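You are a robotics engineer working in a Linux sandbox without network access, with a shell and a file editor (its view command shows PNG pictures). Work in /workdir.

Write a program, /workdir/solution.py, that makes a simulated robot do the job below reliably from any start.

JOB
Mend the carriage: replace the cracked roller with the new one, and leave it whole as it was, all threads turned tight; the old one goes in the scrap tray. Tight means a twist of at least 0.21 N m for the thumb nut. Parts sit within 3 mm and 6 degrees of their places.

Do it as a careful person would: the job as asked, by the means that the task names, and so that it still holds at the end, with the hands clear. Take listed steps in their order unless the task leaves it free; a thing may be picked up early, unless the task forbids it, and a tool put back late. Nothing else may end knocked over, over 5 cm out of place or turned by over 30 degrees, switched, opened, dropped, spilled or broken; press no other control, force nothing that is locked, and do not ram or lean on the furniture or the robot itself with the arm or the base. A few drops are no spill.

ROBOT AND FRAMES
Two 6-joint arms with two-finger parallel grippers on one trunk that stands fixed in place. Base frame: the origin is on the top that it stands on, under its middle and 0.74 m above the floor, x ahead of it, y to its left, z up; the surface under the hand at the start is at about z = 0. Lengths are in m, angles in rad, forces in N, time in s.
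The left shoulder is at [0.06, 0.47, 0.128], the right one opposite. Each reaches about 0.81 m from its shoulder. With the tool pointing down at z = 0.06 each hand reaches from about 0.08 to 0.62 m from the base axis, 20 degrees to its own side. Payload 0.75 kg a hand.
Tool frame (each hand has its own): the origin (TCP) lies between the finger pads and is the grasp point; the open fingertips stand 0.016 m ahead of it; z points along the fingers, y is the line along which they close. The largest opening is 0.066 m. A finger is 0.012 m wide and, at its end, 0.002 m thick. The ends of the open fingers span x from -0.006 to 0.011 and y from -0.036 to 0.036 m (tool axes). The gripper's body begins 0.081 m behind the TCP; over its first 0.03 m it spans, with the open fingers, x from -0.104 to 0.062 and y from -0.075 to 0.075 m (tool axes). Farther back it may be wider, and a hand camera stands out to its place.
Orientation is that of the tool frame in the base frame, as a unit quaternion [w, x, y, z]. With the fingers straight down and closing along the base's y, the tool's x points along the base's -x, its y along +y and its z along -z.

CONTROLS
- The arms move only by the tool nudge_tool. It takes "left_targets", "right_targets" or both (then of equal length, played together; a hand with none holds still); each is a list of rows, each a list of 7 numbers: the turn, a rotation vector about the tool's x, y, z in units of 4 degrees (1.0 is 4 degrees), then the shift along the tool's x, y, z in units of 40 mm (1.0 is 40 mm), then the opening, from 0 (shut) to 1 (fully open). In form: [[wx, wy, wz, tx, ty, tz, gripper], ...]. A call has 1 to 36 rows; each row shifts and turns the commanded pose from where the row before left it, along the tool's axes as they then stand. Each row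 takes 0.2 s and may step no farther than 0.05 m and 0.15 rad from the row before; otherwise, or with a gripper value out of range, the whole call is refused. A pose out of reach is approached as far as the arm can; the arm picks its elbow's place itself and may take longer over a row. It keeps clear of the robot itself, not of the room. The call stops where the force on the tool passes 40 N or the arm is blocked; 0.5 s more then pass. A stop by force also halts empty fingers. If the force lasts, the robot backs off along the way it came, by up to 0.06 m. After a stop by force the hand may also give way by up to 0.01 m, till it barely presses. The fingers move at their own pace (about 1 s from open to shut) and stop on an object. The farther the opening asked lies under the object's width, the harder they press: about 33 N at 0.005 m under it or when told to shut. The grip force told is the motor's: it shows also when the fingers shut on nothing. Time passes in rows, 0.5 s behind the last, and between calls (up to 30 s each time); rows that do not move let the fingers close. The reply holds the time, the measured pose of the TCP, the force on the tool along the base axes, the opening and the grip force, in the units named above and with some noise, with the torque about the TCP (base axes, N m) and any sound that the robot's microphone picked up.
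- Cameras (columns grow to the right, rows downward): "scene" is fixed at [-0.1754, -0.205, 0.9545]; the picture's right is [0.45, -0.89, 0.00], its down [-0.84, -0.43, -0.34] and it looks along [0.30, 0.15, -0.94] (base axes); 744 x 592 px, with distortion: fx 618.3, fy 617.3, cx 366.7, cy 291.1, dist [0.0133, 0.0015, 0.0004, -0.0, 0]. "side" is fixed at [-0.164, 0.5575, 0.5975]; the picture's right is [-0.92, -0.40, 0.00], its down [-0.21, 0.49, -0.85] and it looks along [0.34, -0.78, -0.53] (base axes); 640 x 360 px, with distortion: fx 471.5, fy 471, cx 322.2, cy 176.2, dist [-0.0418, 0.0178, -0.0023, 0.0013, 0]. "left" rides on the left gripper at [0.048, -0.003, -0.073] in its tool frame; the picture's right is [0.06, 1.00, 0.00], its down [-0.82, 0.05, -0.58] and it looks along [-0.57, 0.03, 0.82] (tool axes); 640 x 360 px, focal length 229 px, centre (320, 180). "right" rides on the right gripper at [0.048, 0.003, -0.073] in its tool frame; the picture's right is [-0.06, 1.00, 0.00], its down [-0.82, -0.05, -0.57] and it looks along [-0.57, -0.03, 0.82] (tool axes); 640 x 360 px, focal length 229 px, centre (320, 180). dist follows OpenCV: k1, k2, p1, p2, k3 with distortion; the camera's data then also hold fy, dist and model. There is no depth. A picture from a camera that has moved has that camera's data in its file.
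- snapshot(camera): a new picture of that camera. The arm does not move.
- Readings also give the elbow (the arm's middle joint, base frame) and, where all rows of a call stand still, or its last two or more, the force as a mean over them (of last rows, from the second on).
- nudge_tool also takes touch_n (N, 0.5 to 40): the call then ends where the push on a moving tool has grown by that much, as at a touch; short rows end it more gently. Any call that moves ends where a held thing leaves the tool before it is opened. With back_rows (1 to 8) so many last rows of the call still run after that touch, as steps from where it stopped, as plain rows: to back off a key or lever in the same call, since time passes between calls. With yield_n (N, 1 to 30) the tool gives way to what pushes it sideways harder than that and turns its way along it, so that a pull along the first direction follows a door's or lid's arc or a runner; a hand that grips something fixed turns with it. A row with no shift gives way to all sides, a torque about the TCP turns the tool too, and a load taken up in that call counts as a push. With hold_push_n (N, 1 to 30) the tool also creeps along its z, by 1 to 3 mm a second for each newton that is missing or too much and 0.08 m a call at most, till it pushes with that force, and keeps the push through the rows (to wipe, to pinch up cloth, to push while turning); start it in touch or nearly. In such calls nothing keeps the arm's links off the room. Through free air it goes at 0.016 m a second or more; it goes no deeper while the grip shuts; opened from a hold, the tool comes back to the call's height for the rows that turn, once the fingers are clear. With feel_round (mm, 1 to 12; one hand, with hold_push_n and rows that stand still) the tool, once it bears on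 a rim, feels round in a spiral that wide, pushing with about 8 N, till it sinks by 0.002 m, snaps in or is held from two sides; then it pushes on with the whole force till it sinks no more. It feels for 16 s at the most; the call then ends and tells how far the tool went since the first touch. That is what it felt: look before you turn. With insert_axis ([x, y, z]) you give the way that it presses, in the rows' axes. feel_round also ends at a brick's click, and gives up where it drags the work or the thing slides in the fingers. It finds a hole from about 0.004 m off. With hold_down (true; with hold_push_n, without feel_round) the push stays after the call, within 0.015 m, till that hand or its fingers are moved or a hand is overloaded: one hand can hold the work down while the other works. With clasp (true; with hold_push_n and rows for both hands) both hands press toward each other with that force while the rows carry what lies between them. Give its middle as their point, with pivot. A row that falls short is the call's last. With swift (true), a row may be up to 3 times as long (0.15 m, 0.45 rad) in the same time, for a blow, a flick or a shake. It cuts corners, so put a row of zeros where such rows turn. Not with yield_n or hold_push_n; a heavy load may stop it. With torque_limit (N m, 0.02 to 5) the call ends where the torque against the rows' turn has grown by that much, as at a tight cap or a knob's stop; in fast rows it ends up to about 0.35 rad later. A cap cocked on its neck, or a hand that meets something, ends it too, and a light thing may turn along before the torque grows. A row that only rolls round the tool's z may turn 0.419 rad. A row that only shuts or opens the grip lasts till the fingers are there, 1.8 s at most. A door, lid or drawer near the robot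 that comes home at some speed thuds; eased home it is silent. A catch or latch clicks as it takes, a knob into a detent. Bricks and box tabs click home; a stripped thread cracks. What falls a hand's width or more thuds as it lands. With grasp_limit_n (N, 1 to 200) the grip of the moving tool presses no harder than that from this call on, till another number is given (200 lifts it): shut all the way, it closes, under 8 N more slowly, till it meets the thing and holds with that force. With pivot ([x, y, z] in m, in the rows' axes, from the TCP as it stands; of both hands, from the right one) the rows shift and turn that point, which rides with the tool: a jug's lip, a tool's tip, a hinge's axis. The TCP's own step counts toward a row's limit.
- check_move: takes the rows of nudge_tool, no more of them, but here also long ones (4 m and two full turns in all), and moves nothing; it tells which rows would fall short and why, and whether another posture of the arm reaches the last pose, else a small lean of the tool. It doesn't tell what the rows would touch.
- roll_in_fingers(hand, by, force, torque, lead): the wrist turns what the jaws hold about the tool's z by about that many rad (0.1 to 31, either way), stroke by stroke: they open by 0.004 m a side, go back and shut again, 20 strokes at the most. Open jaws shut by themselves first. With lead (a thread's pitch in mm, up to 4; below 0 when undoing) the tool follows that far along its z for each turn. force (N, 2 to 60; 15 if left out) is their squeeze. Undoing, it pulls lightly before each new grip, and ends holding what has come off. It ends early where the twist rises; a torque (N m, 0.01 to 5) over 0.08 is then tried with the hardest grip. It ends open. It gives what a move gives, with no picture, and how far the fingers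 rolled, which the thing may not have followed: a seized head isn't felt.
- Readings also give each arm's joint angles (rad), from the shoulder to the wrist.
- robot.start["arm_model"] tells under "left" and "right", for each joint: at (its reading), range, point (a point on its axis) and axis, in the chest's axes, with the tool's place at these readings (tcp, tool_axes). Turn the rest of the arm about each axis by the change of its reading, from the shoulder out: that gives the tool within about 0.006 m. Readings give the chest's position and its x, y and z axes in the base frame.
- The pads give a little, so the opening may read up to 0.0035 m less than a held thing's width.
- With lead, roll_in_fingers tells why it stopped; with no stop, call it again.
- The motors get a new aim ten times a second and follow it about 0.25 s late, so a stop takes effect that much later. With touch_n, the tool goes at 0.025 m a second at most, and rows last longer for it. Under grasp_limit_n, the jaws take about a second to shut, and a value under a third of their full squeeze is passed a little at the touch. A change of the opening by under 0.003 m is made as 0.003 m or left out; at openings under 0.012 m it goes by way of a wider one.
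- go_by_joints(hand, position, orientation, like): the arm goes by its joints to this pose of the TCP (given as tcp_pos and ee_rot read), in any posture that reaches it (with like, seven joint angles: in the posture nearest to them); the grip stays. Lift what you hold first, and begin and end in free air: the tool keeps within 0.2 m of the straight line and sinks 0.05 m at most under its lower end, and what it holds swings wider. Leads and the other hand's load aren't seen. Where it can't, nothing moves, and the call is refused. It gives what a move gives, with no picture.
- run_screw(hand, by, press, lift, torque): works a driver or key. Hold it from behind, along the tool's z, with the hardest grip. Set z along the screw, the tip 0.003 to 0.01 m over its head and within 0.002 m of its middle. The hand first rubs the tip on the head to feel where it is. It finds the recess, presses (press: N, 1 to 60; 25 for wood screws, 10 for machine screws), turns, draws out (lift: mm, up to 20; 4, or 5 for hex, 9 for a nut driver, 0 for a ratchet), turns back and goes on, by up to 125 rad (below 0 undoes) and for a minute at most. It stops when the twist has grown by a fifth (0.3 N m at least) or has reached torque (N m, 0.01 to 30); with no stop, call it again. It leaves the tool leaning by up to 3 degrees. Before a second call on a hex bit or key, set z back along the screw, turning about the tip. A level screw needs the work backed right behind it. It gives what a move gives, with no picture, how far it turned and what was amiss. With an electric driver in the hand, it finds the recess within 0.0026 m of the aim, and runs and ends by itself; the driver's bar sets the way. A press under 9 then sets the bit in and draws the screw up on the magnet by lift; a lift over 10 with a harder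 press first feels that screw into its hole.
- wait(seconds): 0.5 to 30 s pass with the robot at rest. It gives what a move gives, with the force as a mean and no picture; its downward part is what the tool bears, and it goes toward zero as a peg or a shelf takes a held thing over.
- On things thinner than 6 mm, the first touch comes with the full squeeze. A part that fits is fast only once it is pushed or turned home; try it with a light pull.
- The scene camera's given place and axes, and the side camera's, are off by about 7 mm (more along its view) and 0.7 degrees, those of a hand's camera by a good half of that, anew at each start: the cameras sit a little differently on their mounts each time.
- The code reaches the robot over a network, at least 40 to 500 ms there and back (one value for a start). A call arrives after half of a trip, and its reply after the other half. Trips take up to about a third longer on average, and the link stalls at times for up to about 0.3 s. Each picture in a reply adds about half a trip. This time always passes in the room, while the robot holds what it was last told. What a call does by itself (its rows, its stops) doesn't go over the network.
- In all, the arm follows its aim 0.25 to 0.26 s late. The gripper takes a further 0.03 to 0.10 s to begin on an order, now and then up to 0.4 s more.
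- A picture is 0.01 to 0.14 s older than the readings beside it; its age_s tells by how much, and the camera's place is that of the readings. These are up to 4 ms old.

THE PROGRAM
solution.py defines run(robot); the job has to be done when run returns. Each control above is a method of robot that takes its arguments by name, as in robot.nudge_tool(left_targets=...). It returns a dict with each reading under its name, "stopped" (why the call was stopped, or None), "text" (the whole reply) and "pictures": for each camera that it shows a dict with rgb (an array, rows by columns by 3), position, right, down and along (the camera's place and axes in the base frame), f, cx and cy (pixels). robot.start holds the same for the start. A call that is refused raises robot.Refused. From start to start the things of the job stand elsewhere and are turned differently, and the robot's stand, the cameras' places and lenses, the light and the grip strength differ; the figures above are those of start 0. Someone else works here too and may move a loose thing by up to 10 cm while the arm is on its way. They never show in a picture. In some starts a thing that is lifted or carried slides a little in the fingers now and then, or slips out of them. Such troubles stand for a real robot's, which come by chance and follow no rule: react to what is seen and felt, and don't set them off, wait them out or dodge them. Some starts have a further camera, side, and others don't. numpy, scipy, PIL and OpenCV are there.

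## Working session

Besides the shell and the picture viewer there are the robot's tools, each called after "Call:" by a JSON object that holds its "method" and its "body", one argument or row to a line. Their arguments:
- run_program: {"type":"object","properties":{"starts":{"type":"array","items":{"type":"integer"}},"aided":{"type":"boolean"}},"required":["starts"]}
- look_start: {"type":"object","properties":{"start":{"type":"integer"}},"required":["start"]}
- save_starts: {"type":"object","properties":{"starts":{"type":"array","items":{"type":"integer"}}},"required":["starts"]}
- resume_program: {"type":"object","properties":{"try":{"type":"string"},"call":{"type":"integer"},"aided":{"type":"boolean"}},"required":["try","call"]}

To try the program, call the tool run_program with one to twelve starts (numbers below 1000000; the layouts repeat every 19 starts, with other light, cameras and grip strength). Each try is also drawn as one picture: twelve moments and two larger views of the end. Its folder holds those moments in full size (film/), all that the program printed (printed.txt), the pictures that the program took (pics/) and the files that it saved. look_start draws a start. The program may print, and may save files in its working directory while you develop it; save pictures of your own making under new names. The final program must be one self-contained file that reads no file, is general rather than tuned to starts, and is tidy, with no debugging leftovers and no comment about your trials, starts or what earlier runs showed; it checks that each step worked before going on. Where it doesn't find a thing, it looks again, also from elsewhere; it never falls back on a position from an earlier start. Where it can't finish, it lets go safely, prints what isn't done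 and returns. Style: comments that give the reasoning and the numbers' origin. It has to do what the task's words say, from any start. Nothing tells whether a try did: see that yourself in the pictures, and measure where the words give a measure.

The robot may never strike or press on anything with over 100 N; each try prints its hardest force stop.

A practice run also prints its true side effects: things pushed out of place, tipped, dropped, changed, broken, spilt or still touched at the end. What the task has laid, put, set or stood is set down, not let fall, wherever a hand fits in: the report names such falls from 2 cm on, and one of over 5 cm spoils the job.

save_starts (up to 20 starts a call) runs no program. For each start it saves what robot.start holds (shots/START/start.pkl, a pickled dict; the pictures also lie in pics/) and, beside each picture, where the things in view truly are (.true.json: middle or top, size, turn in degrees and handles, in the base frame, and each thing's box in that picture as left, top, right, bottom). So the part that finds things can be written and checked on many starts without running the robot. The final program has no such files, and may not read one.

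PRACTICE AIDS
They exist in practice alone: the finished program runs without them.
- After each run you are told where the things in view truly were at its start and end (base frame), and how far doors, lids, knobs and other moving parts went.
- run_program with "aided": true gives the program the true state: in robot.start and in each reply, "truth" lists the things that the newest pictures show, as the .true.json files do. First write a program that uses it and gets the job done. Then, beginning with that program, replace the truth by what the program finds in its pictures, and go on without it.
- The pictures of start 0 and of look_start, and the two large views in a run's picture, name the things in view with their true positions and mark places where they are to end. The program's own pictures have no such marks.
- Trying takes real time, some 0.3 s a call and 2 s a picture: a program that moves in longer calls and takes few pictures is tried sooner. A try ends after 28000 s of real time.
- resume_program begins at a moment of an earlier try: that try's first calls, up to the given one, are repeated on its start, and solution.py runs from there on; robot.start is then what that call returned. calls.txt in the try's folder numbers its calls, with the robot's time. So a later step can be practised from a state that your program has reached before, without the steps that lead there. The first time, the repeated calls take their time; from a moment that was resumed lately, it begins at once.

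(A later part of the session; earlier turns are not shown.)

```bash
cd /workdir; cat src/30_shapes.py src/35_plan.py
```

```text
# ---------------------------------------------------------------- shapes and their edges
# An edge is an array of rows (x, y, z, dx, dy, dz): points with the direction in which the edge
# runs there, anticlockwise round its shape as the camera sees it.

def segment(start, end, count, span=(0.05, 0.95)):
    start, end = np.asarray(start, float), np.asarray(end, float)
    direction = (end - start) / np.linalg.norm(end - start)
    return np.c_[start + (end - start) * np.linspace(*span, count)[:, None], np.tile(direction, (count, 1))]


def circle(radius, z, count=48):
    turn = np.arange(count) * 2 * np.pi / count
    cos, sin = np.cos(turn), np.sin(turn)
    return np.c_[radius * cos, radius * sin, np.full(count, z), -sin, cos, 0 * turn]


def prism_outline(corners, foot, top, eye, spacing=4 * MM):
    """The outline of a low prism: the foot of the sides that face the eye, the top of the rest."""
    sides = []
    for start, end in zip(np.asarray(corners, float), np.roll(corners, -1, axis=0)):
        run = end - start
        z = foot if (eye[:2] - start) @ (run[1], -run[0]) > 0 else top
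        sides.append(segment((*start, z), (*end, z), int(np.linalg.norm(run) / spacing) + 2))
    return np.vstack(sides)


def rectangle(half_x, half_y):
    return [(-half_x, -half_y), (half_x, -half_y), (half_x, half_y), (-half_x, half_y)]


def moved(matrix, edge):
    return np.c_[apply(matrix, edge[:, :3]), edge[:, 3:] @ matrix[:3, :3].T]


class Solid:
    """A cylinder (size = radius) or a box (size = two half widths) on its frame's z axis."""

    def __init__(self, size, foot, top):
        self.size, self.foot, self.top = size, foot, top

    def beside(self, points):
        """How far points lie outside its footprint; below zero within."""
        if np.isscalar(self.size):
            return np.hypot(points[..., 0], points[..., 1]) - self.size
        past = abs(points[..., :2]) - self.size
        return np.linalg.norm(np.maximum(past, 0), axis=-1) + np.minimum(past.max(-1), 0)

    def rim(self, z):
        if np.isscalar(self.size):
            return circle(self.size, z, 16)[:, :3]
        corners = np.c_[rectangle(*self.size), np.full(4, z)]
        return np.vstack([corners, prism_outline(corners[:, :2], z, z, np.zeros(3), 15 * MM)[:, :3]])

    def outline(self, eye):
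        """A cylinder's outline, and the near arc of the face that shows."""
        rims = circle(self.size, self.foot), circle(self.size, self.top)
        facing = (rims[0][:, :2] @ eye[:2] / self.size - self.size) / np.linalg.norm(eye)
        shown = eye[2] < self.foot, eye[2] > self.top
        outline = [rim[(facing > 0) != face] for rim, face in zip(rims, shown)]
        count = int((self.top - self.foot) * facing.max() / (2.5 * MM))
        outline += [segment(rims[0][k, :3], rims[1][k, :3], count, (0.2, 0.8))
                    for k in np.flatnonzero((facing > 0) != np.roll(facing > 0, 1))]
        outline = np.vstack(outline)
        outward, to_eye = outline[:, :3] - (0, 0, (self.foot + self.top) / 2), eye - outline[:, :3]
        outline[:, 3:] *= np.sign((np.cross(outward, outline[:, 3:]) * to_eye).sum(1))[:, None]
        return outline, np.vstack([rim[(facing > 0.15) & face] for rim, face in zip(rims, shown)])

    def hides(self, points, eye, margin):
        ray = eye - points
        ray = np.where(abs(ray) < 1e-9, 1e-9, ray)
        ends = [np.array([self.foot - points[:, 2], self.top - points[:, 2]]) / ray[:, 2]]
        if np.isscalar(self.size):
            a, b = (ray[:, :2] ** 2).sum(1), (points[:, :2] * ray[:, :2]).sum(1)
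            c = (points[:, :2] ** 2).sum(1) - (self.size + margin) ** 2
            root = np.sqrt(np.maximum(b * b - a * c, 0))
            ends.append(np.array([-b - root, -b + root]) / a)
        else:
            for axis, half in enumerate(np.add(self.size, margin)):
                ends.append(np.array([-half - points[:, axis], half - points[:, axis]]) / ray[:, axis])
        ends = np.sort(ends, axis=1)
        return np.maximum(ends[:, 0].max(0), 0.005) < np.minimum(ends[:, 1].min(0), 1)


class Shape:
    """Solids of one colour, with the frame in the middle of their foot.

    Seen from above, the colour fills at least `share` of a band as wide as `band` inside the
    outline. `round` says that a turn about its z axis makes no difference.
    """

    def __init__(self, solids, colour=None, share=0.6, band=0.0):
        self.solids, self.colour, self.share, self.band = solids, colour, share, band
        self.round = all(np.isscalar(solid.size) for solid in solids)
        self.height = max(solid.top for solid in solids)
        self.extent = max(np.linalg.norm(solid.size) for solid in solids)
        self.middle = np.array([0, 0, self.height / 2])
        self.corners = np.vstack([solid.rim(z) for solid in solids for z in (solid.foot, solid.top)])
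        self.footprint = np.vstack([solid.rim(0) for solid in solids])

    def beside(self, points):
        return np.min([solid.beside(points) for solid in self.solids], axis=0)

    def bands(self, points):
        """Which points lie just within its outline, and which just around it.

        Seen aslant, a thing reaches past its outline by up to half its height.
        """
        outside = self.beside(points)
        past = outside - self.height / 2
        return (outside < 0) & (outside > -self.band), (past > 2 * MM) & (past < 8 * MM)

    def clearance(self, points):
        return np.min([np.maximum(solid.beside(points), np.maximum(points[..., 2] - solid.top, solid.foot - points[..., 2]))
                       for solid in self.solids], axis=0)

    def hides(self, points, eye, margin):
        return np.any([solid.hides(points, eye, margin) for solid in self.solids], axis=0)

    def lowest(self, place):
        return apply(place, self.corners)[:, 2].min()

    def upside_down(self, place):
        return place @ twist([np.pi, 0, 0, 0, 0, self.height])


class Ring(Shape):
    """A roller, buffer or nut.

    Its side shows between the heights `rims`. `circles` are the radii of further sharp edges on
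    its faces. Only the nut has a `boss`, on which it stands, and so a right way up.
    """

    def __init__(self, radius, height, rims, circles, colour, band, boss=None, chamfered=False):
        super().__init__([Solid(radius, rims[0] if boss else 0, height)] + [Solid(boss, 0, rims[0])] * bool(boss),
                         colour, band=band)
        self.radius, self.side, self.circles = radius, Solid(radius, *rims), circles
        self.boss, self.chamfered = self.solids[1] if boss else None, chamfered

    def edges(self, eye):
        """Its outline against what lies behind it, and the edges within that."""
        outline, near_arc = self.side.outline(eye)
        inner = [near_arc[:0 if self.chamfered else None]]
        if abs(eye[2] - self.middle[2]) > 0.3 * np.linalg.norm(eye):
            inner += [circle(radius, self.height * (eye[2] > 0), 12 + int(radius / MM)) for radius in self.circles]
        if self.boss:
            outline = outline[~self.boss.hides(outline[:, :3], eye, 0)]
            boss = np.vstack(self.boss.outline(eye))
            inner.append(boss[(boss[:, 2] < self.boss.top) & ~self.side.hides(boss[:, :3], eye, 0)])
        return outline, np.vstack(inner)

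    def attitudes(self):
        """Rotations that point its axis every way, about 18 degrees apart (a spiral on the sphere)."""
        index = np.arange(120 if self.boss else 64)
        return Rotation.from_euler("ZY", np.c_[index * 2.4, np.arccos(1 - index / 60)]).as_matrix()


class Deck(Shape):
    """The plate with the cup in its middle and a hole for each stud."""

    radius, plate, half, boss = 29 * MM, 7.25 * MM, (23.9 * MM, 86.9 * MM), None

    def __init__(self):
        super().__init__([Solid(self.half, 0, self.plate), Solid(self.radius, 0, 16 * MM)], "pale", band=15 * MM)

    def edges(self, eye):
        """It mirrors its surroundings, so only the top face, its holes and the cup's floor show well."""
        outline = prism_outline(rectangle(*self.half), self.plate, self.plate, eye)
        holes = [moved(upright(y=y), circle(3.9 * MM, self.plate, 12)) for y in (-STUD_Y, STUD_Y)]
        return (outline[~self.solids[1].hides(outline[:, :3], eye, 2 * MM)],
                np.vstack([circle(23.9 * MM, 10.9 * MM), *holes]))

    def attitudes(self):
        """Every turn, and as far aslant as it can lean on the carriage."""
        return Rotation.from_euler("ZXY", grid(np.arange(-90, 90, 6), np.arange(-24, 25, 12), [-20, 0, 20]),
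                                   degrees=True).as_matrix()


class Tray(Shape):
    floor, wall = 4 * MM, 2 * MM

    def __init__(self):
        super().__init__([Solid((50 * MM, 65 * MM), 0, 26 * MM)], "tray", 0.8, 20 * MM)

    def clearance(self, points):
        return np.maximum(abs(self.beside(points) + self.wall) - self.wall, points[..., 2] - self.height)


class Leaflet(Shape):
    """The leaflet stands like a tent. Its frame lies in the middle of its front foot."""

    half_width, ridge_x, ridge_z = 0.21, 0.097, 0.265

    def __init__(self):
        super().__init__([Solid((MM, self.half_width), 0, 0)], "pale", 0.7, 20 * MM)

    def beside(self, points):
        """It covers all that lies behind it, too."""
        return Solid((1, self.half_width), 0, 0).beside(points[..., :2] - (1, 0))

    def bands(self, points):
        return [band & (points[..., 0] < self.band) for band in super().bands(points)]

    def clearance(self, points):
        slope = np.arctan2(self.ridge_z, self.ridge_x)
        off_face = abs(points[..., 0] - self.ridge_x) * np.sin(slope) + (points[..., 2] - self.ridge_z) * np.cos(slope)
        return np.max([off_face, abs(points[..., 1]) - self.half_width, points[..., 2] - self.ridge_z], axis=0)


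# Sizes and places in the jig's frame (origin on the top under the carriage's middle, y along
# the carriage), measured by fitting these very edges to many close pictures at once.
NUT = Ring(13.8 * MM, 16 * MM, (4.1 * MM, 15.5 * MM), [3.3 * MM], "brass", 10 * MM, boss=8 * MM)
BUFFER = Ring(18.9 * MM, 14 * MM, (-0.6 * MM, 13.6 * MM), [3.6 * MM], "dark", 14 * MM)
ROLLER, OLD_ROLLER = (Ring(15 * MM, 16 * MM, (0.3 * MM, 15.2 * MM), [4.3 * MM, 9.7 * MM], colour, 5 * MM, chamfered=True)
                      for colour in ("orange", "brown"))
DECK, TRAY, LEAFLET = Deck(), Tray(), Leaflet()
CUP_FLOOR = Ring(23.9 * MM, 0, (0, 0), [], "dark", 0)
MAST = Shape([Solid(47 * MM, 0, 45 * MM), Solid(36 * MM, 0, 85 * MM), Solid(18 * MM, 0, 1.0)], "dark")
ARM_FOOT = Shape([Solid(112 * MM, 0, 15 * MM), Solid(60 * MM, 0, 150 * MM)], "dark")
JIG_HALF, JIG_TOP, TAB_HALF, TAB_END = (50.2 * MM, 100.2 * MM), 5.5 * MM, 12.2 * MM, 122.2 * MM
JIG = Shape([Solid(JIG_HALF, 0, JIG_TOP), Solid((TAB_HALF, TAB_END), 0, JIG_TOP)], "jig", band=12 * MM)
CHASSIS_HALF, CHASSIS_BEVEL = (32.4 * MM, 82.7 * MM), 17.2 * MM
POCKET = Solid((40 * MM, 90 * MM), 7 * MM, 16 * MM)
STUD_Y, STUD_TOP, PIN_TOP = 70 * MM, 64 * MM, 35 * MM
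PINS = [(x * MM, y * MM) for x in (-24, 24) for y in (-40, 40)]
ROLLER_SEAT, DECK_SEAT, BUFFER_SEAT, NUT_SEAT = 18 * MM, 36 * MM, 43 * MM, 57 * MM
CHASSIS = Shape([Solid(POCKET.size, 0, ROLLER_SEAT)])
STUD = Shape([Solid(3 * MM, 0, STUD_TOP), Solid(7 * MM, 0, DECK_SEAT)])
PIN = Shape([Solid(4 * MM, 0, PIN_TOP)])


def jig_outline(eye):
    (x, y), t, end = JIG_HALF, TAB_HALF, TAB_END
    half = [(x, -y), (x, y), (t, y), (t, end), (-t, end), (-t, y)]
    outline = prism_outline(half + [(-a, -b) for a, b in half], 0, JIG_TOP, eye)
    outline[(abs(outline[:, 1]) > y + 1e-4) & (outline[:, 2] > 0), 2] = 3.6 * MM  # the tabs are thinner
    return outline[~POCKET.hides(outline[:, :3], eye, 0)]


# Corners of one finger in the tool's frame, with y counted from its pad: its shoulder, the two
# corners of its tip, its heel, and the rim of its window. Measured like the parts.
FINGER = {name: np.array(corner) * MM for name, corner in {
    "shoulder": (16.46, 21.12, -27.65), "tip": (7.95, 0.58, 16.53), "far tip": (-2.02, 0.18, 15.49),
    "heel": (-25.1, 6.59, -47.93), "w1": (6.74, 6.1, -32.02), "w2": (9.13, 7.03, -43.62),
    "w3": (23.04, 7.99, -58.29), "w4": (23.14, 7.66, -56.43), "w5": (13.96, 8.04, -56.37)}.items()}
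FINGER_EDGES = [("shoulder", "tip", 24, (0.04, 0.96)), ("tip", "far tip", 6, (0.15, 0.85)),
                ("far tip", "heel", 24, (0.04, 0.96)), ("w1", "w2", 8, (0.15, 0.85)),
                ("w2", "w3", 8, (0.1, 0.6)), ("w4", "w5", 8, (0.35, 0.85))]
TIP_AHEAD, WIDE_OPEN = 16 * MM, 66 * MM


def hand_points(opening):
    """Points on the outside of the fingers, their carriers, the gripper's body and the wrist."""
    finger = np.vstack([segment(FINGER[a], FINGER[b], 5, (0, 1))[:, :3]
                        for a, b in (("tip", "shoulder"), ("far tip", "heel"))]
                       + [np.array([(20, 42, -30), (-20, 42, -30)]) * MM]) + (0, opening / 2, 0)
    body = prism_outline(np.add(rectangle(83 * MM, 75 * MM), (-21 * MM, 0)), -81 * MM, -81 * MM, np.zeros(3), 0.015)
    wrist = [circle(45 * MM, z, 12)[:, :3] for z in (-0.14, -0.2)]
    return np.vstack([finger, finger * (1, -1, 1), body[:, :3], *wrist])


def finger_edges(opening):
    one = np.vstack([segment(FINGER[a], FINGER[b], count, span) for a, b, count, span in FINGER_EDGES])
    one[:, 1] += opening / 2
    return np.vstack([one, one * (1, -1, 1, -1, 1, -1)])


def finger_shadow(picture, tool_to_camera, opening):
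    """The part of a hand camera's picture that the fingers may cover."""
    corners = np.array([FINGER["heel"], FINGER["far tip"], FINGER["tip"], FINGER["tip"] + (0, 2 * MM, 0),
                        FINGER["shoulder"], (0.018, 0.08, -0.027), (-0.03, 0.08, -0.06), (-0.03, 0.006, -0.06)])
    mask = np.zeros(picture.rgb.shape[:2], np.uint8)
    for sign in (1, -1):
        points = (corners + (0, opening / 2, 0)) * (1, sign, 1)
        cv2.fillPoly(mask, [np.round(picture.pixels(apply(tool_to_camera, points))).astype(np.int32)], 1)
    return cv2.dilate(mask, np.ones((7, 7), np.uint8)).astype(np.float32)


# ---------------------------------------------------------------- fitting edges to a picture

def project_edge(picture, to_camera, edge):
    """The pixels of an edge's points, and the normals there that point out of the shape."""
    pixels = picture.pixels(apply(to_camera, edge[:, :3]))
    along = picture.pixels(apply(to_camera, edge[:, :3] + 1e-4 * edge[:, 3:])) - pixels
    along /= np.linalg.norm(along, axis=-1, keepdims=True) + 1e-12
    return pixels, np.c_[-along[:, 1], along[:, 0]]


class Fit:
    """Finds the unknowns `state` that lay a model's edges on those of a picture.

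    frames(state) gives the poses of the model's bodies in the camera's frame; edges(state, reach)
    gives the edges in view as (body's index, edge, side map or None). `spread` is the covariance
    of the unknowns beforehand. Edges are sought within ever smaller reaches, and those that lie
    far off count little, so a partly hidden or shiny outline does no harm.
    """

    EDGE_NOISE = 0.7  # pixels; the scatter is 0.25, but neighbouring points err alike

    def __init__(self, picture, frames, edges, spread, reaches, start=None):
        prior = np.linalg.inv(spread)
        self.state = np.zeros(len(spread)) if start is None else np.array(start, float)
        self.spread = spread
        for reach in reaches:
            self.count, self.share = 0, 0.0
            matches, expected, poses = [np.zeros((0, 8))], 0, frames(self.state)
            for body, edge, side in edges(self.state, reach):
                pixels, normals = project_edge(picture, poses[body], edge)
                shown = picture.covers(pixels)
                if shown.any():
                    edge, pixels, normals = edge[shown], pixels[shown], normals[shown]
                    offset, found = find_edges(picture, pixels, normals, reach, side)
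                    matches.append(np.c_[np.full(len(edge), body), edge[:, :3],
                                         pixels + normals * offset[:, None], normals][found])
                    expected += len(edge)
            bodies, points, self.seen, normals = np.split(np.vstack(matches), [1, 4, 6], axis=1)
            if len(points) < 6:
                return

            def misfit(state):
                own = np.array(frames(state))[bodies[:, 0].astype(int)]
                local = np.einsum("nij,nj->ni", own[:, :3, :3], points) + own[:, :3, 3]
                return ((picture.pixels(local) - self.seen) * normals).sum(1)

            slope = derivative(misfit, self.state)
            for scale in np.geomspace(reach / 2, reach / 5, 5):
                error = misfit(self.state)
                weighted = slope.T / (1 + (error / scale) ** 2) / self.EDGE_NOISE ** 2
                self.spread = np.linalg.inv(weighted @ slope + prior)
                self.state = self.state - self.spread @ (weighted @ error + prior @ self.state)
            self.close = abs(misfit(self.state)) < 0.8
            self.count, self.share = self.close.sum(), self.close.sum() / expected


def best_start(picture, to_camera, edge, side, candidates, width):
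    """Of many states, the one whose edge has most of `side` within and least of it without."""
    pixels, normals = project_edge(picture, to_camera(candidates[len(candidates) // 2]), edge)
    pixels = np.array([picture.pixels(apply(to_camera(state), edge[:, :3])) for state in candidates])
    drop = sample(side, pixels - width * normals) - sample(side, pixels + width * normals)
    return candidates[(drop * picture.covers(pixels)).sum(1).argmax()]


# ---------------------------------------------------------------- finding things from afar

class Plan:
    """A picture redrawn as seen from straight above: a square of a level plane round `centre`."""

    def __init__(self, picture, centre, half, z, cell=2 * MM):
        steps = np.arange(-half, half + cell / 2, cell)
        self.picture, self.cell = picture, cell
        self.points = grid(centre[0] + steps, centre[1] + steps, [z]).reshape(len(steps), -1, 3)
        local = apply(inverse(picture.camera), self.points)
        self.pixels = picture.pixels(local)
        # Far off the axis the distortion's formula folds back into the picture.
        ahead = np.linalg.norm(local[..., :2], axis=-1) < 1.7 * local[..., 2]
        self.seen = ahead & picture.covers(self.pixels) & (sample(picture.hidden, self.pixels) < 0.1)

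    def leave_out(self, shape, place, margin):
        """Counts as unseen what lies behind that shape."""
        points, eye = (apply(inverse(place), at) for at in (self.points.reshape(-1, 3), self.picture.camera[:3, 3]))
        self.seen &= ~shape.hides(points, eye, margin).reshape(self.seen.shape)

    def shows(self, stuff):
        return sample(self.picture.shows(stuff), self.pixels) * self.seen

    def mean(self, values, mask):
        """The mean under a mask round each cell; it fades where over 40 % of the mask is unseen."""
        kernel = (mask / mask.sum()).astype(np.float32)
        total, seen = (cv2.filter2D(image.astype(np.float32), -1, kernel, borderType=cv2.BORDER_CONSTANT)
                       for image in (values, self.seen))
        return total / np.maximum(seen, 0.6)

    def find(self, shape, allowed=True, yaws=None, on_top=True):
        """The best place for a shape, with a score from 0 to 1: its colour within, the top around."""
        colour, top = self.shows(shape.colour), self.shows("top")
        count = int((shape.extent + 25 * MM) / self.cell)
        steps = np.arange(-count, count + 1) * self.cell
        offsets = grid(steps, steps, [0]).reshape(len(steps), -1, 3)
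        if yaws is None:
            yaws = [0] if shape.round else np.arange(-90, 90, 4) * DEG
        best, place = 0.0, None
        for yaw in yaws:
            within, around = shape.bands(apply(upright(yaw=-yaw), offsets))
            contrast = self.mean(colour, within) - self.mean(colour, around)
            setting = self.mean(top, around) if on_top else 0.7 + 0.3 * self.mean(top, around)
            score = np.maximum(contrast, 0) * setting * (1 - self.mean(top, within)) * allowed
            if score.max() > best:
                best, place = score.max(), upright(*self.points.reshape(-1, 3)[score.argmax(), :2], 0, yaw)
        return place, best / shape.share
```

```bash
cd /workdir; cat src/40_arm.py
```

```text
# ---------------------------------------------------------------- one arm

# The hand cameras' stated places in the tool's frame.
STATED_MOUNT = {"left": twist([*np.radians([-28.06, -26.49, 83.65]), 0.0476, -0.0029, -0.0735]),
                "right": twist([*np.radians([-26.86, -28.56, 90.25]), 0.0476, 0.0029, -0.0735])}
JOINTS = [0, 1, 3, 4, 5, 6]  # the third of the seven readings is no joint on this arm
WAIST, SHOULDER, ELBOW, FOREARM, WRIST, ROLL = range(6)
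# A joint rests until its command is this far from it (rad; measured by reversing small steps).
FRICTION = np.array([4.5, 11, 7.5, 2.5, 3, 4.5]) * 1e-3
# What the joint offsets don't explain of the true pose: 0.15 degrees and 0.5 mm, as measured.
LOCAL_SPREAD = np.diag(np.r_[[0.15 * DEG] * 3, [0.5 * MM] * 3] ** 2)


class Arm:
    """Moves one hand to true poses in the jig's frame.

    The readings are off by up to 6 degrees, mostly through a fixed offset in each joint. The
    state holds these six offsets, the jig's place in the base frame (x, y, z, yaw) and a small
    local remainder (six numbers). Every picture of the jig improves it, as in a Kalman filter.
    """

    def __init__(self, robot, side):
        self.robot, self.side, self.sign = robot, side, 1 if side == "left" else -1
        model, chest = robot.start["arm_model"][side], np.array(robot.start["chest position"])
        self.model_angles = np.array(model["at"])[JOINTS]
        self.limits = np.array(model["range"])[JOINTS]
        self.points = np.array(model["point"])[JOINTS] + chest
        self.axes = np.array(model["axis"])[JOINTS]
        self.axes /= np.linalg.norm(self.axes, axis=1, keepdims=True)
        self.model_tool = pose(nearest_rotation(np.transpose(model["tool_axes"])), model["tcp"] + chest)
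        self.mount = STATED_MOUNT[side]
        self.state = np.zeros(16)
        self.spread = np.diag(np.r_[np.array([2, 0.6, 1, 3, 3, 2]) * DEG, 18 * MM, 18 * MM, 3 * MM, 1.5 * DEG,
                                    np.zeros(6)] ** 2)
        self.spread[10:, 10:] = LOCAL_SPREAD
        self.grip, self.load = WIDE_OPEN, None
        self.angles = self.model_angles
        self.take_reply(robot.start, lost_aim=True)

    # ---- kinematics

    def links(self, angles):
        """How the base and each of the six links have moved from the model's posture."""
        turns = Rotation.from_rotvec(self.axes * (angles - self.model_angles)[:, None]).as_matrix()
        links = [np.eye(4)]
        for turn, point in zip(turns, self.points):
            links.append(links[-1] @ pose(turn, point - turn @ point))
        return np.array(links)

    def forward(self, angles):
        return self.links(angles)[-1] @ self.model_tool

    def backward(self, target, angles):
        """Newton's method for the joint angles near those given; None where the pose is out of reach."""
        for _ in range(20):
            links = self.links(angles)
            tool = links[-1] @ self.model_tool
            error = untwist(pose(target[:3, :3] @ tool[:3, :3].T, (target - tool)[:3, 3]))
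            if abs(error).max() < 1e-6:
                return angles
            axes, points = (np.einsum("nij,nj->ni", links[:-1, :3, :3], at) for at in (self.axes, self.points))
            slope = np.c_[axes, np.cross(axes, tool[:3, 3] - points - links[:-1, :3, 3])].T
            step = np.linalg.lstsq(slope, error, rcond=1e-3)[0]
            angles = angles + step * min(1, 0.5 / abs(step).max())
        return None

    def true_pose(self, angles, state=None):
        state = self.state if state is None else state
        return inverse(upright(*state[6:10])) @ self.forward(angles + state[:6]) @ twist(state[10:])

    def true_backward(self, target, angles):
        offsets = self.state[:6]
        angles = self.backward(upright(*self.state[6:10]) @ target @ inverse(twist(self.state[10:])), angles + offsets)
        return None if angles is None else angles - offsets

    def angles_for(self, target):
        """Joint angles with the elbow up that give a true pose, or None."""
        toward = apply(upright(*self.state[6:10]), target[:3, 3]) - self.points[WAIST]
        if np.hypot(*toward[:2]) > 0.7:
            return None
        waist = -self.sign * np.arctan2(toward[1], toward[0])
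        roll = wrapped(waist + self.sign * (yaw_of(target) + self.state[9]))
        angles = self.true_backward(target, np.array([waist, 0.2, 1.6, 0, 1.35, roll]))
        # The margin leaves room for corrections and keeps the elbow and the wrist from being straight.
        margin = np.array([0.2, 0.1, 0.3, 1.8, 0.1, 0.2])
        if angles is None or angles[WRIST] < 0.45 or (angles < self.limits[:, 0] + margin).any() \
                or (angles > self.limits[:, 1] - margin).any():
            return None
        return angles

    @property
    def tool(self):
        return self.true_pose(self.angles)

    @property
    def camera(self):
        return self.tool @ self.mount

    # ---- readings

    def take_reading(self, read_pose, guess):
        before = self.angles
        angles = self.backward(read_pose, guess)
        self.angles = guess if angles is None else angles
        # The local remainder belongs to one posture and fades as the joints turn.
        keep = np.exp(-np.linalg.norm(self.angles - before) / 0.4)
        self.state[10:] *= keep
        self.spread[10:] *= keep
        self.spread[:, 10:] *= keep
        self.spread[10:, 10:] += (1 - keep ** 2) * LOCAL_SPREAD
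        return self.angles - before

    def take_reply(self, reply, lost_aim=False):
        """lost_aim: the call stopped or steered by itself, and the command is now about here."""
        w, x, y, z = reply[self.side + "_ee_rot"]
        read_pose = pose(Rotation.from_quat([x, y, z, w]).as_matrix(), reply[self.side + "_tcp_pos"])
        change = self.take_reading(read_pose, np.array(reply[self.side + "_joint angles"])[JOINTS])
        self.opening = reply[self.side + "_opening"]
        self.force = np.array(reply[self.side + "_contact_force"])
        self.torque = np.array(reply[self.side + "_torque"])
        if lost_aim:
            self.aim, self.slack = self.angles.copy(), np.zeros(6)
        return change

    def feel_load(self):
        """The opening reads up to 3.5 mm under a held part's width; less, and the part is gone."""
        if self.load and self.opening < 2 * self.load.shape.radius - 6 * MM:
            part = self.release()
            part.lost = True
            raise Mishap(f"the {part.name} slipped out of the fingers")

    def release(self):
        part, self.load = self.load, None
        part.pose, part.holder = part.where(), None
        return part

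    def snapshot(self):
        picture = Picture(self.robot.snapshot(camera=self.side)["pictures"][self.side])
        change = self.take_reading(picture.given_pose @ inverse(STATED_MOUNT[self.side]), self.angles)
        self.slack = np.clip(self.slack - change, -FRICTION, FRICTION)
        picture.hidden = finger_shadow(picture, inverse(self.mount), self.opening)
        return picture

    def calibrate_mount(self, picture):
        """Finds where the camera truly sits from the outline of the open fingers."""
        def to_camera(state):
            return inverse(twist(state) @ STATED_MOUNT[self.side])

        # The fingers are the darkest third of the picture's lower half.
        side = 2 * ramp(picture.light - np.percentile(picture.light[200:], 30), 0.55, 0.2) - 1
        edge = finger_edges(WIDE_OPEN)
        shifts = grid([0], [0], [0], np.linspace(-12, 12, 13), np.linspace(-8, 8, 13), np.linspace(-12, 12, 13))
        start = best_start(picture, to_camera, edge, side, shifts * MM, 4)
        spread = np.diag(np.r_[[0.2 * DEG] * 3, [5 * MM] * 3] ** 2)
        fit = Fit(picture, lambda state: [to_camera(state)], lambda *_: [(0, edge, side)], spread, (12, 6, 3, 2), start)
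        if fit.share > 0.45:
            self.mount = inverse(to_camera(fit.state))
            picture.hidden = finger_shadow(picture, inverse(self.mount), self.opening)
        return fit.share > 0.45

    # ---- moves

    def play(self, path, relax=False, **options):
        """Sends the joints along a path of angles, each with the lead that its friction needs.

        A joint that keeps its lead creeps on by up to 4 mm when shaken; `relax` takes the leads off.
        """
        rows, aim, slack, angles = [], self.aim, self.slack, self.angles
        for goal in path:
            turning = abs(goal - angles) > 1e-3
            lead = np.where(turning, np.sign(goal - angles) * FRICTION, 0 if relax else slack)
            new_aim = aim + np.where(turning, goal - angles, 0) + lead - slack
            step = untwist(inverse(self.forward(aim)) @ self.forward(new_aim))
            rows.append([*step[:3] / (4 * DEG), *step[3:] / 0.04, self.grip / WIDE_OPEN])
            aim, slack, angles = new_aim, lead, np.where(turning, goal, angles)
        reply = self.robot.nudge_tool(**{self.side + "_targets": np.array(rows).tolist()}, **options)
        steered = bool(reply["stopped"]) or "hold_push_n" in options
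        change = self.take_reply(reply, lost_aim=steered)
        if not steered:
            left_over = np.clip(self.slack + (aim - self.aim) - change, -FRICTION, FRICTION)
            self.slack = np.where((abs(change) > 3e-3) & (change * slack > 0), slack, left_over)
            self.aim = aim
        self.feel_load()
        return reply

    def line(self, start, angles, target, step):
        """Poses along a straight line, at most `step` and 0.1 rad apart, without the start."""
        yaws = [yaw_of(tool) for tool in (start, target)]
        leans = [untwist(inverse(pointing_down(0, 0, 0, yaw)) @ tool)[:3] for yaw, tool in zip(yaws, (start, target))]
        turn, goal = wrapped(yaws[1] - yaws[0]), self.angles_for(target)
        if goal is not None:  # the last joint decides which way round, which may be the long way
            by_joints = self.sign * ((goal - angles)[ROLL] - (goal - angles)[WAIST])
            turn = by_joints + wrapped(turn - by_joints)
        shift, lean = target[:3, 3] - start[:3, 3], leans[1] - leans[0]
        count = int(max(np.linalg.norm(shift) / step, (abs(turn) + np.linalg.norm(lean)) / 0.1)) + 1
        return [pointing_down(*start[:3, 3] + shift * share, yaws[0] + turn * share)
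                @ twist(np.r_[leans[0] + lean * share, 0, 0, 0]) for share in np.arange(1, count + 1) / count]

    def move(self, *targets, step=25 * MM, **options):
        """Straight lines through true poses; `step` is the length of a row (0.2 s)."""
        path, here = [self.angles], self.tool
        for target in targets:
            for between in self.line(here, path[-1], target, step):
                path.append(self.true_backward(between, path[-1]))
                if path[-1] is None:
                    raise Trouble(f"the {self.side} arm cannot reach {np.round(target[:3, 3], 3)}")
            here = target
        # Short last rows let the joints creep up to the goal and not swing past it.
        path = path[1:-1] + [path[-2] + (path[-1] - path[-2]) * share for share in (0.6, 0.9, 1)]
        for first in range(0, len(path), 36):
            stopped = self.play(path[first:first + 36], **options)["stopped"]
            if stopped:
                raise Mishap(f"the {self.side} arm was stopped: {stopped}")

    def roll(self, turn, rate=0.4, **options):
        """Turns the last joint alone; above zero is anticlockwise as seen from above."""
        count = int(abs(turn) / rate) + 1
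        rows = [[0, 0, -turn / count / (4 * DEG), 0, 0, 0, self.grip / WIDE_OPEN]] * count
        reply = self.robot.nudge_tool(**{self.side + "_targets": rows}, **options)
        self.aim[ROLL] += self.sign * turn
        self.slack[ROLL] += self.sign * turn
        change = self.take_reply(reply, lost_aim=bool(reply["stopped"]))
        if not reply["stopped"]:
            self.slack = np.clip(self.slack - change, -FRICTION, FRICTION)
        return reply

    def settle(self, target, point=(0, 0, 0), within=1.0 * MM, height_within=1.2 * MM, yaw_within=2 * DEG):
        """Brings a point that rides with the tool to where the target pose has it.

        The big joints stick and then jump by a millimetre or two, so the last bit is done with
        the wrist's joints, which have a short lever, and the shoulder, which mostly lifts.
        """
        def error(angles):
            tool = self.true_pose(angles)
            turn = untwist(pose(target[:3, :3] @ tool[:3, :3].T))[:3]
            return np.r_[turn, apply(target, point) - apply(tool, point)]

        for patience in np.linspace(1, 1.7, 8):
            off = error(self.angles) / patience
            level, high, turned = np.hypot(*off[3:5]), abs(off[5]) > height_within, abs(off[2]) > yaw_within
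            off *= patience
            if level > 3 * MM or np.hypot(*off[:2]) > 1.2 * DEG:
                joints, wanted = list(range(6)), list(range(6))
            elif level > within or high or turned:
                joints = [FOREARM, WRIST] + [SHOULDER] * int(high) + [ROLL] * int(turned)
                wanted = [3, 4] + [5] * int(high) + [2] * int(turned)
            else:
                return True
            goal = self.angles.copy()
            goal[joints] -= np.linalg.solve(derivative(error, goal)[np.ix_(wanted, joints)], off[wanted])
            count = int(max(np.linalg.norm(off[3:]) / (10 * MM), np.linalg.norm(off[:3]) / 0.05)) + 1
            if self.play(np.linspace(self.angles, goal, count + 1)[[*range(1, count + 1), -1]])["stopped"]:
                raise Mishap(f"the {self.side} hand met something")
        return False

    def set_grip(self, opening, **options):
        self.grip = opening
        return self.play([self.angles] * 2, relax=True, **options)


class Trouble(Exception):
    """A step that could not be done."""


class Mishap(Trouble):
    """A part got away or a move was stopped; the step can be begun anew."""
```

```bash
cd /workdir; cat src/50_bench.py
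```

```text
# ---------------------------------------------------------------- the things on the bench

# How far a part may be from a guess, as three turns and three shifts: lying flat on the top,
# or flat on something else, on its stud or pin, between the fingers (tool axes), and fallen anyhow.
LYING = [0.5 * DEG, 0.5 * DEG, 4 * DEG, 5 * MM, 5 * MM, 1 * MM]
LEVEL = [1 * DEG, 1 * DEG, 4 * DEG, 5 * MM, 5 * MM, 8 * MM]
ON_POST = [1 * DEG, 1 * DEG, 0.5 * DEG, 0.4 * MM, 0.4 * MM, 4 * MM]
HELD = [1 * DEG, 3 * DEG, 3 * DEG, 3 * MM, 0.5 * MM, 3 * MM]
FALLEN = [10 * DEG, 10 * DEG, 10 * DEG, 5 * MM, 5 * MM, 8 * MM]


class Thing:
    """`pose` is in the jig's frame, or in the tool's while `holder` has it; None till it is found.

    A part of the carriage also has a `seat` there, and the height `post` of its stud or pin.
    `lost` says that the thing is no longer where its pose has it.
    """

    def __init__(self, name, shape, pose=None, seat=None, post=None):
        self.name, self.shape, self.seat, self.post = name, shape, seat, post
        self.pose, self.holder, self.seated = seat if pose is None else pose, None, seat is not None
        self.lost = self.pose is None

    def where(self):
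        return self.holder.tool @ self.pose if self.holder else self.pose

    def middle(self):
        return apply(self.where(), self.shape.middle)


class Bench:
    """Keeps track of the things and measures them, and the hands, in the pictures."""

    def __init__(self, robot):
        self.robot = robot
        sides = {1: "left", -1: "right"}
        self.nuts = {s: Thing(f"{side} thumb nut", NUT, None, upright(0, s * STUD_Y, NUT_SEAT), STUD_TOP)
                     for s, side in sides.items()}
        self.buffers = {s: Thing(f"{side} buffer", BUFFER, None, upright(0, s * STUD_Y, BUFFER_SEAT), STUD_TOP)
                        for s, side in sides.items()}
        self.deck = Thing("deck", DECK, None, upright(0, 0, DECK_SEAT), STUD_TOP)
        self.new_roller = Thing("new roller", ROLLER)
        self.rollers = [Thing("roller", ROLLER, None, upright(x, y, ROLLER_SEAT), PIN_TOP) for x, y in PINS]
        self.rollers.append(self.new_roller)
        self.tray, self.leaflet, self.mast = Thing("scrap tray", TRAY), Thing("leaflet", LEAFLET), Thing("mast", MAST)
        self.jig, self.feet = Thing("jig", JIG, upright()), {s: Thing("arm's foot", ARM_FOOT) for s in sides}
        self.parts = [*self.nuts.values(), *self.buffers.values(), self.deck, *self.rollers]
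        self.fixed = [self.jig, self.leaflet, self.mast, *self.feet.values(), Thing("chassis", CHASSIS, upright()),
                      *(Thing("stud", STUD, upright(0, s * STUD_Y)) for s in sides),
                      *(Thing("pin", PIN, upright(x, y)) for x, y in PINS)]
        self.chassis = upright()  # it has a little play in the jig

    def standing(self, but=()):
        return [thing for thing in self.parts + self.fixed + [self.tray]
                if not thing.lost and not thing.holder and thing not in but]

    def tall(self):
        return [thing for thing in (self.leaflet, self.mast) if not thing.lost]

    def room(self, places, points, things):
        """For each place (a pose in the jig's frame), the least distance of its points from those things.

        The leaflet and the mast are known only from afar, so they get a centimetre more.
        """
        places = np.asarray(places)
        points = points @ places[:, :3, :3].transpose(0, 2, 1) + places[:, None, :3, 3]
        return np.min([thing.shape.clearance(apply(inverse(thing.pose), points)).min(1) - 10 * MM * (thing in self.tall())
                       for thing in things] + [np.ones(len(places))], axis=0)

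    def seat_of(self, part, height=None):
        return self.chassis @ upright(*part.seat[:2, 3], part.seat[2, 3] if height is None else height)

    def place_robot(self, base):
        """The mast stands at the base frame's origin, and the arms under their shoulders."""
        self.mast.pose, self.mast.lost = base, False
        for sign, foot in self.feet.items():
            foot.pose, foot.lost = base @ upright(0.06, sign * 0.47), False

    # ---- the scene camera

    def find_jig(self):
        """The jig's pose in the base frame, or None.

        The scene camera's stated place is off by up to 3 cm on the top, but for all things alike,
        so it is taken relative to the jig as it shows.
        """
        picture = Picture(self.robot.snapshot(camera="scene")["pictures"]["scene"])
        picture.camera = picture.given_pose
        jig, score = Plan(picture, (0.25, 0), 0.4, JIG_TOP, 4 * MM).find(JIG)
        if score < 0.3:
            return None
        near = Plan(picture, jig[:2, 3], 0.16, JIG_TOP, 1.5 * MM)
        jig, _ = near.find(JIG, yaws=yaw_of(jig) + np.arange(-4, 4.1, 0.5) * DEG)
        picture.camera = inverse(jig) @ picture.given_pose
        self.scene = picture
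        self.place_robot(inverse(jig))
        return jig

    def look_from_afar(self):
        picture = Picture(self.robot.snapshot(camera="scene")["pictures"]["scene"])
        picture.camera = self.scene.camera
        return picture

    def find_leaflet(self):
        plan = Plan(self.scene, (0.1, 0), 0.5, 0, 4 * MM)
        # Farther than 0.3 m it is out of the way, and there the wall behind the top looks like it.
        self.leaflet.pose, score = plan.find(LEAFLET, plan.points[..., 0] < 0.3, np.arange(-45, 46, 3) * DEG)
        self.leaflet.lost = score < 0.2

    def spot(self, picture, thing, centre=(0, 0), within=0.5, on_top=True, not_at=()):
        """Looks for a thing by its colour and size; returns its rough pose, as if flat on the top, or None."""
        cell = 2 * MM if thing.shape.extent < 0.05 else 3 * MM
        plan = Plan(picture, centre, within + thing.shape.extent + 0.02, thing.shape.height / 2, cell)
        allowed = np.linalg.norm(plan.points[..., :2] - centre, axis=-1) < within
        for place in not_at:
            allowed &= np.linalg.norm(plan.points[..., :2] - place[:2, 3], axis=-1) > thing.shape.extent
        for other in self.standing(but=[thing]):
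            if other is self.leaflet or (other is self.jig and on_top):
                allowed &= other.shape.beside(apply(inverse(other.pose), plan.points)) > 0
            elif other.shape.colour == thing.shape.colour:
                plan.leave_out(other.shape, other.pose, 3 * MM)
            elif other is self.deck and thing.shape.colour == "dark":
                plan.leave_out(DECK.solids[1], other.pose, 0)
        place, score = plan.find(thing.shape, allowed, on_top=on_top)
        self.score = score
        return place if score > 0.3 else None

    # ---- the hand cameras

    def in_view(self, picture, camera, edge, own=None, margin=2 * MM):
        """The points of an edge (jig frame) that neither the fingers nor another part hide."""
        pixels = picture.pixels(apply(inverse(camera), edge[:, :3]))
        shown = sample(picture.hidden, pixels) < 0.1
        for part in self.parts:
            if part is not own and not part.lost:
                to_part = inverse(part.where())
                shown &= ~part.shape.hides(apply(to_part, edge[:, :3]), apply(to_part, camera[:3, 3]), margin)
        return shown

    def look(self, arm):
        """Takes a picture and corrects the arm's true pose by the jig, if enough of it shows."""
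        picture = arm.snapshot()
        self.place_camera(arm, picture)
        picture.camera = arm.camera
        return picture

    def place_camera(self, arm, picture):
        """The unknowns are the change of the arm's state and the chassis' place (x, y, yaw)."""
        def camera(change):
            return arm.true_pose(arm.angles, arm.state + change[:16]) @ arm.mount

        def chassis(change):
            return self.chassis @ upright(change[16], change[17], 0, change[18])

        def frames(change):
            to_camera = inverse(camera(change))
            return to_camera, to_camera @ chassis(change)

        side = (picture.shows("jig") - picture.shows("top")) * (1 - picture.hidden)

        def edges(change, reach):
            now = camera(change)
            outline = jig_outline(now[:3, 3])
            found = [(0, outline[self.in_view(picture, now, outline)], side)]
            if reach <= 3:  # close enough not to mistake one edge for its neighbour
                rim = prism_outline(rectangle(*CHASSIS_HALF), CHASSIS_BEVEL, CHASSIS_BEVEL, now[:3, 3])
                found.append((1, rim[self.in_view(picture, now, rim)], None))
                for roller in self.rollers:
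                    if roller.seated:
                        rim = moved(roller.seat, np.vstack(ROLLER.edges(now[:3, 3] - roller.seat[:3, 3])))
                        found.append((1, rim[self.in_view(picture, now, rim, roller)], None))
            return [item for item in found if len(item[1])]

        start, reaches = np.zeros(19), (8, 4, 3, 3, 2)
        if arm.spread[WRIST, WRIST] > (1.9 * DEG) ** 2:
            # The first picture: try out the offsets that shift, turn and scale the view most.
            tries = grid(*[np.linspace(-14, 14, 19) * DEG] * 2, np.array([-4, 0, 4]) * DEG, [-0.012, 0, 0.012])
            candidates = np.zeros((len(tries), 19))
            candidates[:, [FOREARM, WRIST, ROLL, 8]] = tries
            outline = jig_outline(arm.camera[:3, 3])
            start = best_start(picture, lambda change: frames(change)[0], outline, side, candidates, 4)
            reaches = (14, 10, 6, 4, 3, 3, 2)
        spread = block_diag(arm.spread, np.diag(np.square([0.4 * MM, 0.4 * MM, 0.25 * DEG])))
        fit = Fit(picture, frames, edges, spread, reaches, start)
        picture.fit = fit
        if fit.count < 50 or fit.share < 0.6:
            return False
        arm.state, arm.spread, self.chassis = arm.state + fit.state[:16], fit.spread[:16, :16], chassis(fit.state)
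        return True

    def measure(self, picture, part, guess, spread, axes=np.eye(3), reaches=(10, 6, 4, 3, 2)):
        """Fits a part's pose near a guess; `spread` is that of turns and shifts along `axes`."""
        frame = pose(axes, apply(guess, part.shape.middle))
        rest, to_camera, side = inverse(frame) @ guess, inverse(picture.camera), picture.side(part.shape.colour)

        def edges(change, reach):
            now = frame @ twist(change) @ rest
            outline, inner = part.shape.edges(apply(inverse(now), picture.camera[:3, 3]))
            found = [(outline, side)] if reach > 3 else [(outline, None), (inner, None)]
            found = [(edge[self.in_view(picture, picture.camera, moved(now, edge), part, 0.5 * MM)], by)
                     for edge, by in found if len(edge)]
            return [(0, edge, by) for edge, by in found if len(edge)]

        fit = Fit(picture, lambda change: [to_camera @ frame @ twist(change) @ rest], edges,
                  np.diag(np.square(spread)), reaches)
        fit.pose = frame @ twist(fit.state) @ rest
        fit.share *= min(1, fit.count / 30)  # a few points fit anywhere
        return fit

    @staticmethod
    def likely_poses(picture, shape, attitudes, middles, count):
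        """Tries a shape's edges in each attitude and at each place; gives the best few poses."""
        to_camera, side, centre = inverse(picture.camera), picture.side(shape.colour), middles.mean(0)
        tried = []
        for attitude in attitudes:
            place = pose(attitude, centre - attitude @ shape.middle)
            outline, inner = shape.edges(apply(inverse(place), picture.camera[:3, 3]))
            edge = moved(place, outline if shape.round else np.vstack([outline, inner]))
            step = 3 * project_edge(picture, to_camera, edge)[1]
            pixels = picture.pixels(apply(to_camera, edge[:, :3] + (middles - centre)[:, None]))
            within, without = pixels - step, pixels + step
            score = np.minimum(np.linalg.norm(sample(picture.logs, within) - sample(picture.logs, without), axis=2), 0.6)
            score += np.clip(sample(side, within) - sample(side, without), -1, 1) * (np.arange(len(edge)) < len(outline))
            shown = picture.covers(pixels) & (sample(picture.hidden, within) + sample(picture.hidden, without) < 0.1)
            score = (score * shown).sum(1) / (shown.sum(1) + 0.2 * len(edge))
            tried.append((score.max(), upright(*middles[score.argmax()] - centre) @ place))
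        return [place for _, place in sorted(tried, key=lambda item: -item[0])[:count]]

    def measure_load(self, picture, part):
        """Finds how a part sits between the fingers, where it may have slid or turned."""
        guess, axes, shape = part.where(), part.holder.tool[:3, :3], part.shape
        fits = [self.measure(picture, part, guess, HELD, axes, (4, 3, 3, 2))]
        if fits[0].share < 0.8:
            turns = grid([0], np.arange(-30, 31, 6), [0] if shape.round else np.arange(-12, 13, 4)) * DEG
            attitudes = axes @ Rotation.from_rotvec(turns).as_matrix() @ axes.T @ guess[:3, :3]
            middles = part.middle() + grid(np.arange(-12, 13, 1.5), [0], np.arange(-8, 13, 2)) @ axes.T * MM
            guesses = self.likely_poses(picture, shape, attitudes, middles, 3)
            guesses += [shape.upside_down(guess)] * bool(shape.boss)
            fits += [self.measure(picture, part, place, HELD, axes, (6, 4, 3, 3, 2)) for place in guesses]
        fit = best_of(fits[:1], fits[1:])
        if fit.share > 0.55:
            part.pose = inverse(part.holder.tool) @ fit.pose

    def examine(self, picture, part, middle, spacing):
        """Fits of a part that may lie any way up, with its middle near the ray to `middle`."""
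        ray = picture.camera[:3, 3] - middle
        heights = np.arange(6, 80, 8) * MM if JIG.beside(middle) < 60 * MM else np.array([8, 14, 20]) * MM
        beside = grid(*[np.arange(-3, 4) * spacing if part.shape.round else np.arange(-1, 2) * spacing] * 2, [0])
        middles = np.vstack([middle + ray * (z - middle[2]) / ray[2] + beside for z in heights])
        guesses = self.likely_poses(picture, part.shape, part.shape.attitudes(), middles, 8)
        if part.shape.boss:
            guesses += [part.shape.upside_down(guess) for guess in guesses[:4]]
        return [self.measure(picture, part, guess, FALLEN, reaches=(8, 6, 4, 3, 3, 2)) for guess in guesses]

    def measure_flat(self, picture, part, middle, yaw, spread):
        flat = upright(*middle - part.shape.middle, yaw)
        return [self.measure(picture, part, guess, spread)
                for guess in [flat] + [part.shape.upside_down(flat)] * bool(part.shape.boss)]

    def locate(self, picture, part, centre, within):
        """Finds a loose part near `centre` and how it lies; tells whether it did."""
        shape, rejected = part.shape, []
        if part is self.tray:
            place = self.spot(picture, part, centre, within)
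            part.pose, part.lost = (part.pose, True) if place is None else (place, False)
            return not part.lost
        if part.seat is not None and np.linalg.norm(part.seat[:2, 3] - centre) < within:
            heights = np.linspace(part.seat[2, 3], part.post, 4)
            fit = best_of([self.measure(picture, part, self.seat_of(part, z), ON_POST) for z in heights], [])
            if fit.share > 0.72:
                part.pose, part.lost = fit.pose, False
                return True
        for _ in range(3):
            flat = self.spot(picture, part, centre, within, not shape.round, rejected)
            plain, others = [], []
            if flat is not None:
                rejected.append(flat)
                plain = self.measure_flat(picture, part, apply(flat, shape.middle), yaw_of(flat), LYING)
            if not plain or max(fit.share for fit in plain) < 0.85:
                if shape is DECK:  # on the chassis, which is of the same metal, only its cup stands out
                    places = grid(*[np.arange(-60, 61, 3)] * 2, np.arange(10, 80, 8)) * MM + (*centre, 0)
                    cup = self.likely_poses(picture, CUP_FLOOR, [np.eye(3)], places, 1)[0]
                    others = self.examine(picture, part, cup[:3, 3] - (0, 0, 3 * MM), 3 * MM)
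                elif flat is not None:
                    others = self.examine(picture, part, apply(flat, shape.middle), 2.5 * MM)
            # Seen from above, a slight tilt looks much like none, and is far less likely.
            for fit in sorted(others, key=lambda fit: -fit.share)[:3]:
                if abs(fit.pose[2, 2]) > np.cos(40 * DEG):
                    plain += self.measure_flat(picture, part, apply(fit.pose, shape.middle), yaw_of(fit.pose), LEVEL)
            fit = best_of(plain, others)
            if fit and fit.share > 0.6:
                part.pose, part.lost = self.at_rest(picture, shape, fit.pose), False
                return True
            if flat is None or shape is DECK:
                break
        return False

    @staticmethod
    def at_rest(picture, shape, place):
        """One picture tells distance poorly, so a part that nearly touches the top is taken to."""
        if not shape.boss and place[2, 2] < 0:
            place = shape.upside_down(place)
        height = shape.lowest(place)
        if height < 3 * MM:
            ray = picture.camera[:3, 3] - place[:3, 3]
            place = upright(*-ray * height / ray[2]) @ place
        return place

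    def is_bare(self, picture, part, place, stuff):
        """Whether only that stuff shows round a place, as far as the part in the hand lets it be seen."""
        plan = Plan(picture, place[:2, 3], part.shape.extent + 20 * MM, place[2, 3])
        plan.leave_out(part.shape, part.where(), 3 * MM)
        near = plan.seen & (part.shape.beside(apply(inverse(place), plan.points)) < 14 * MM)
        return (plan.shows(stuff)[near] < 0.1).sum() < 0.06 * near.sum() + 5


def best_of(plain, others):
    """The fit with most points on an edge; the freer ones have to be clearly better."""
    rated = [(fit.share, fit) for fit in plain] + [(fit.share - 0.1, fit) for fit in others]
    return max(rated, key=lambda item: item[0])[1] if rated else None
```

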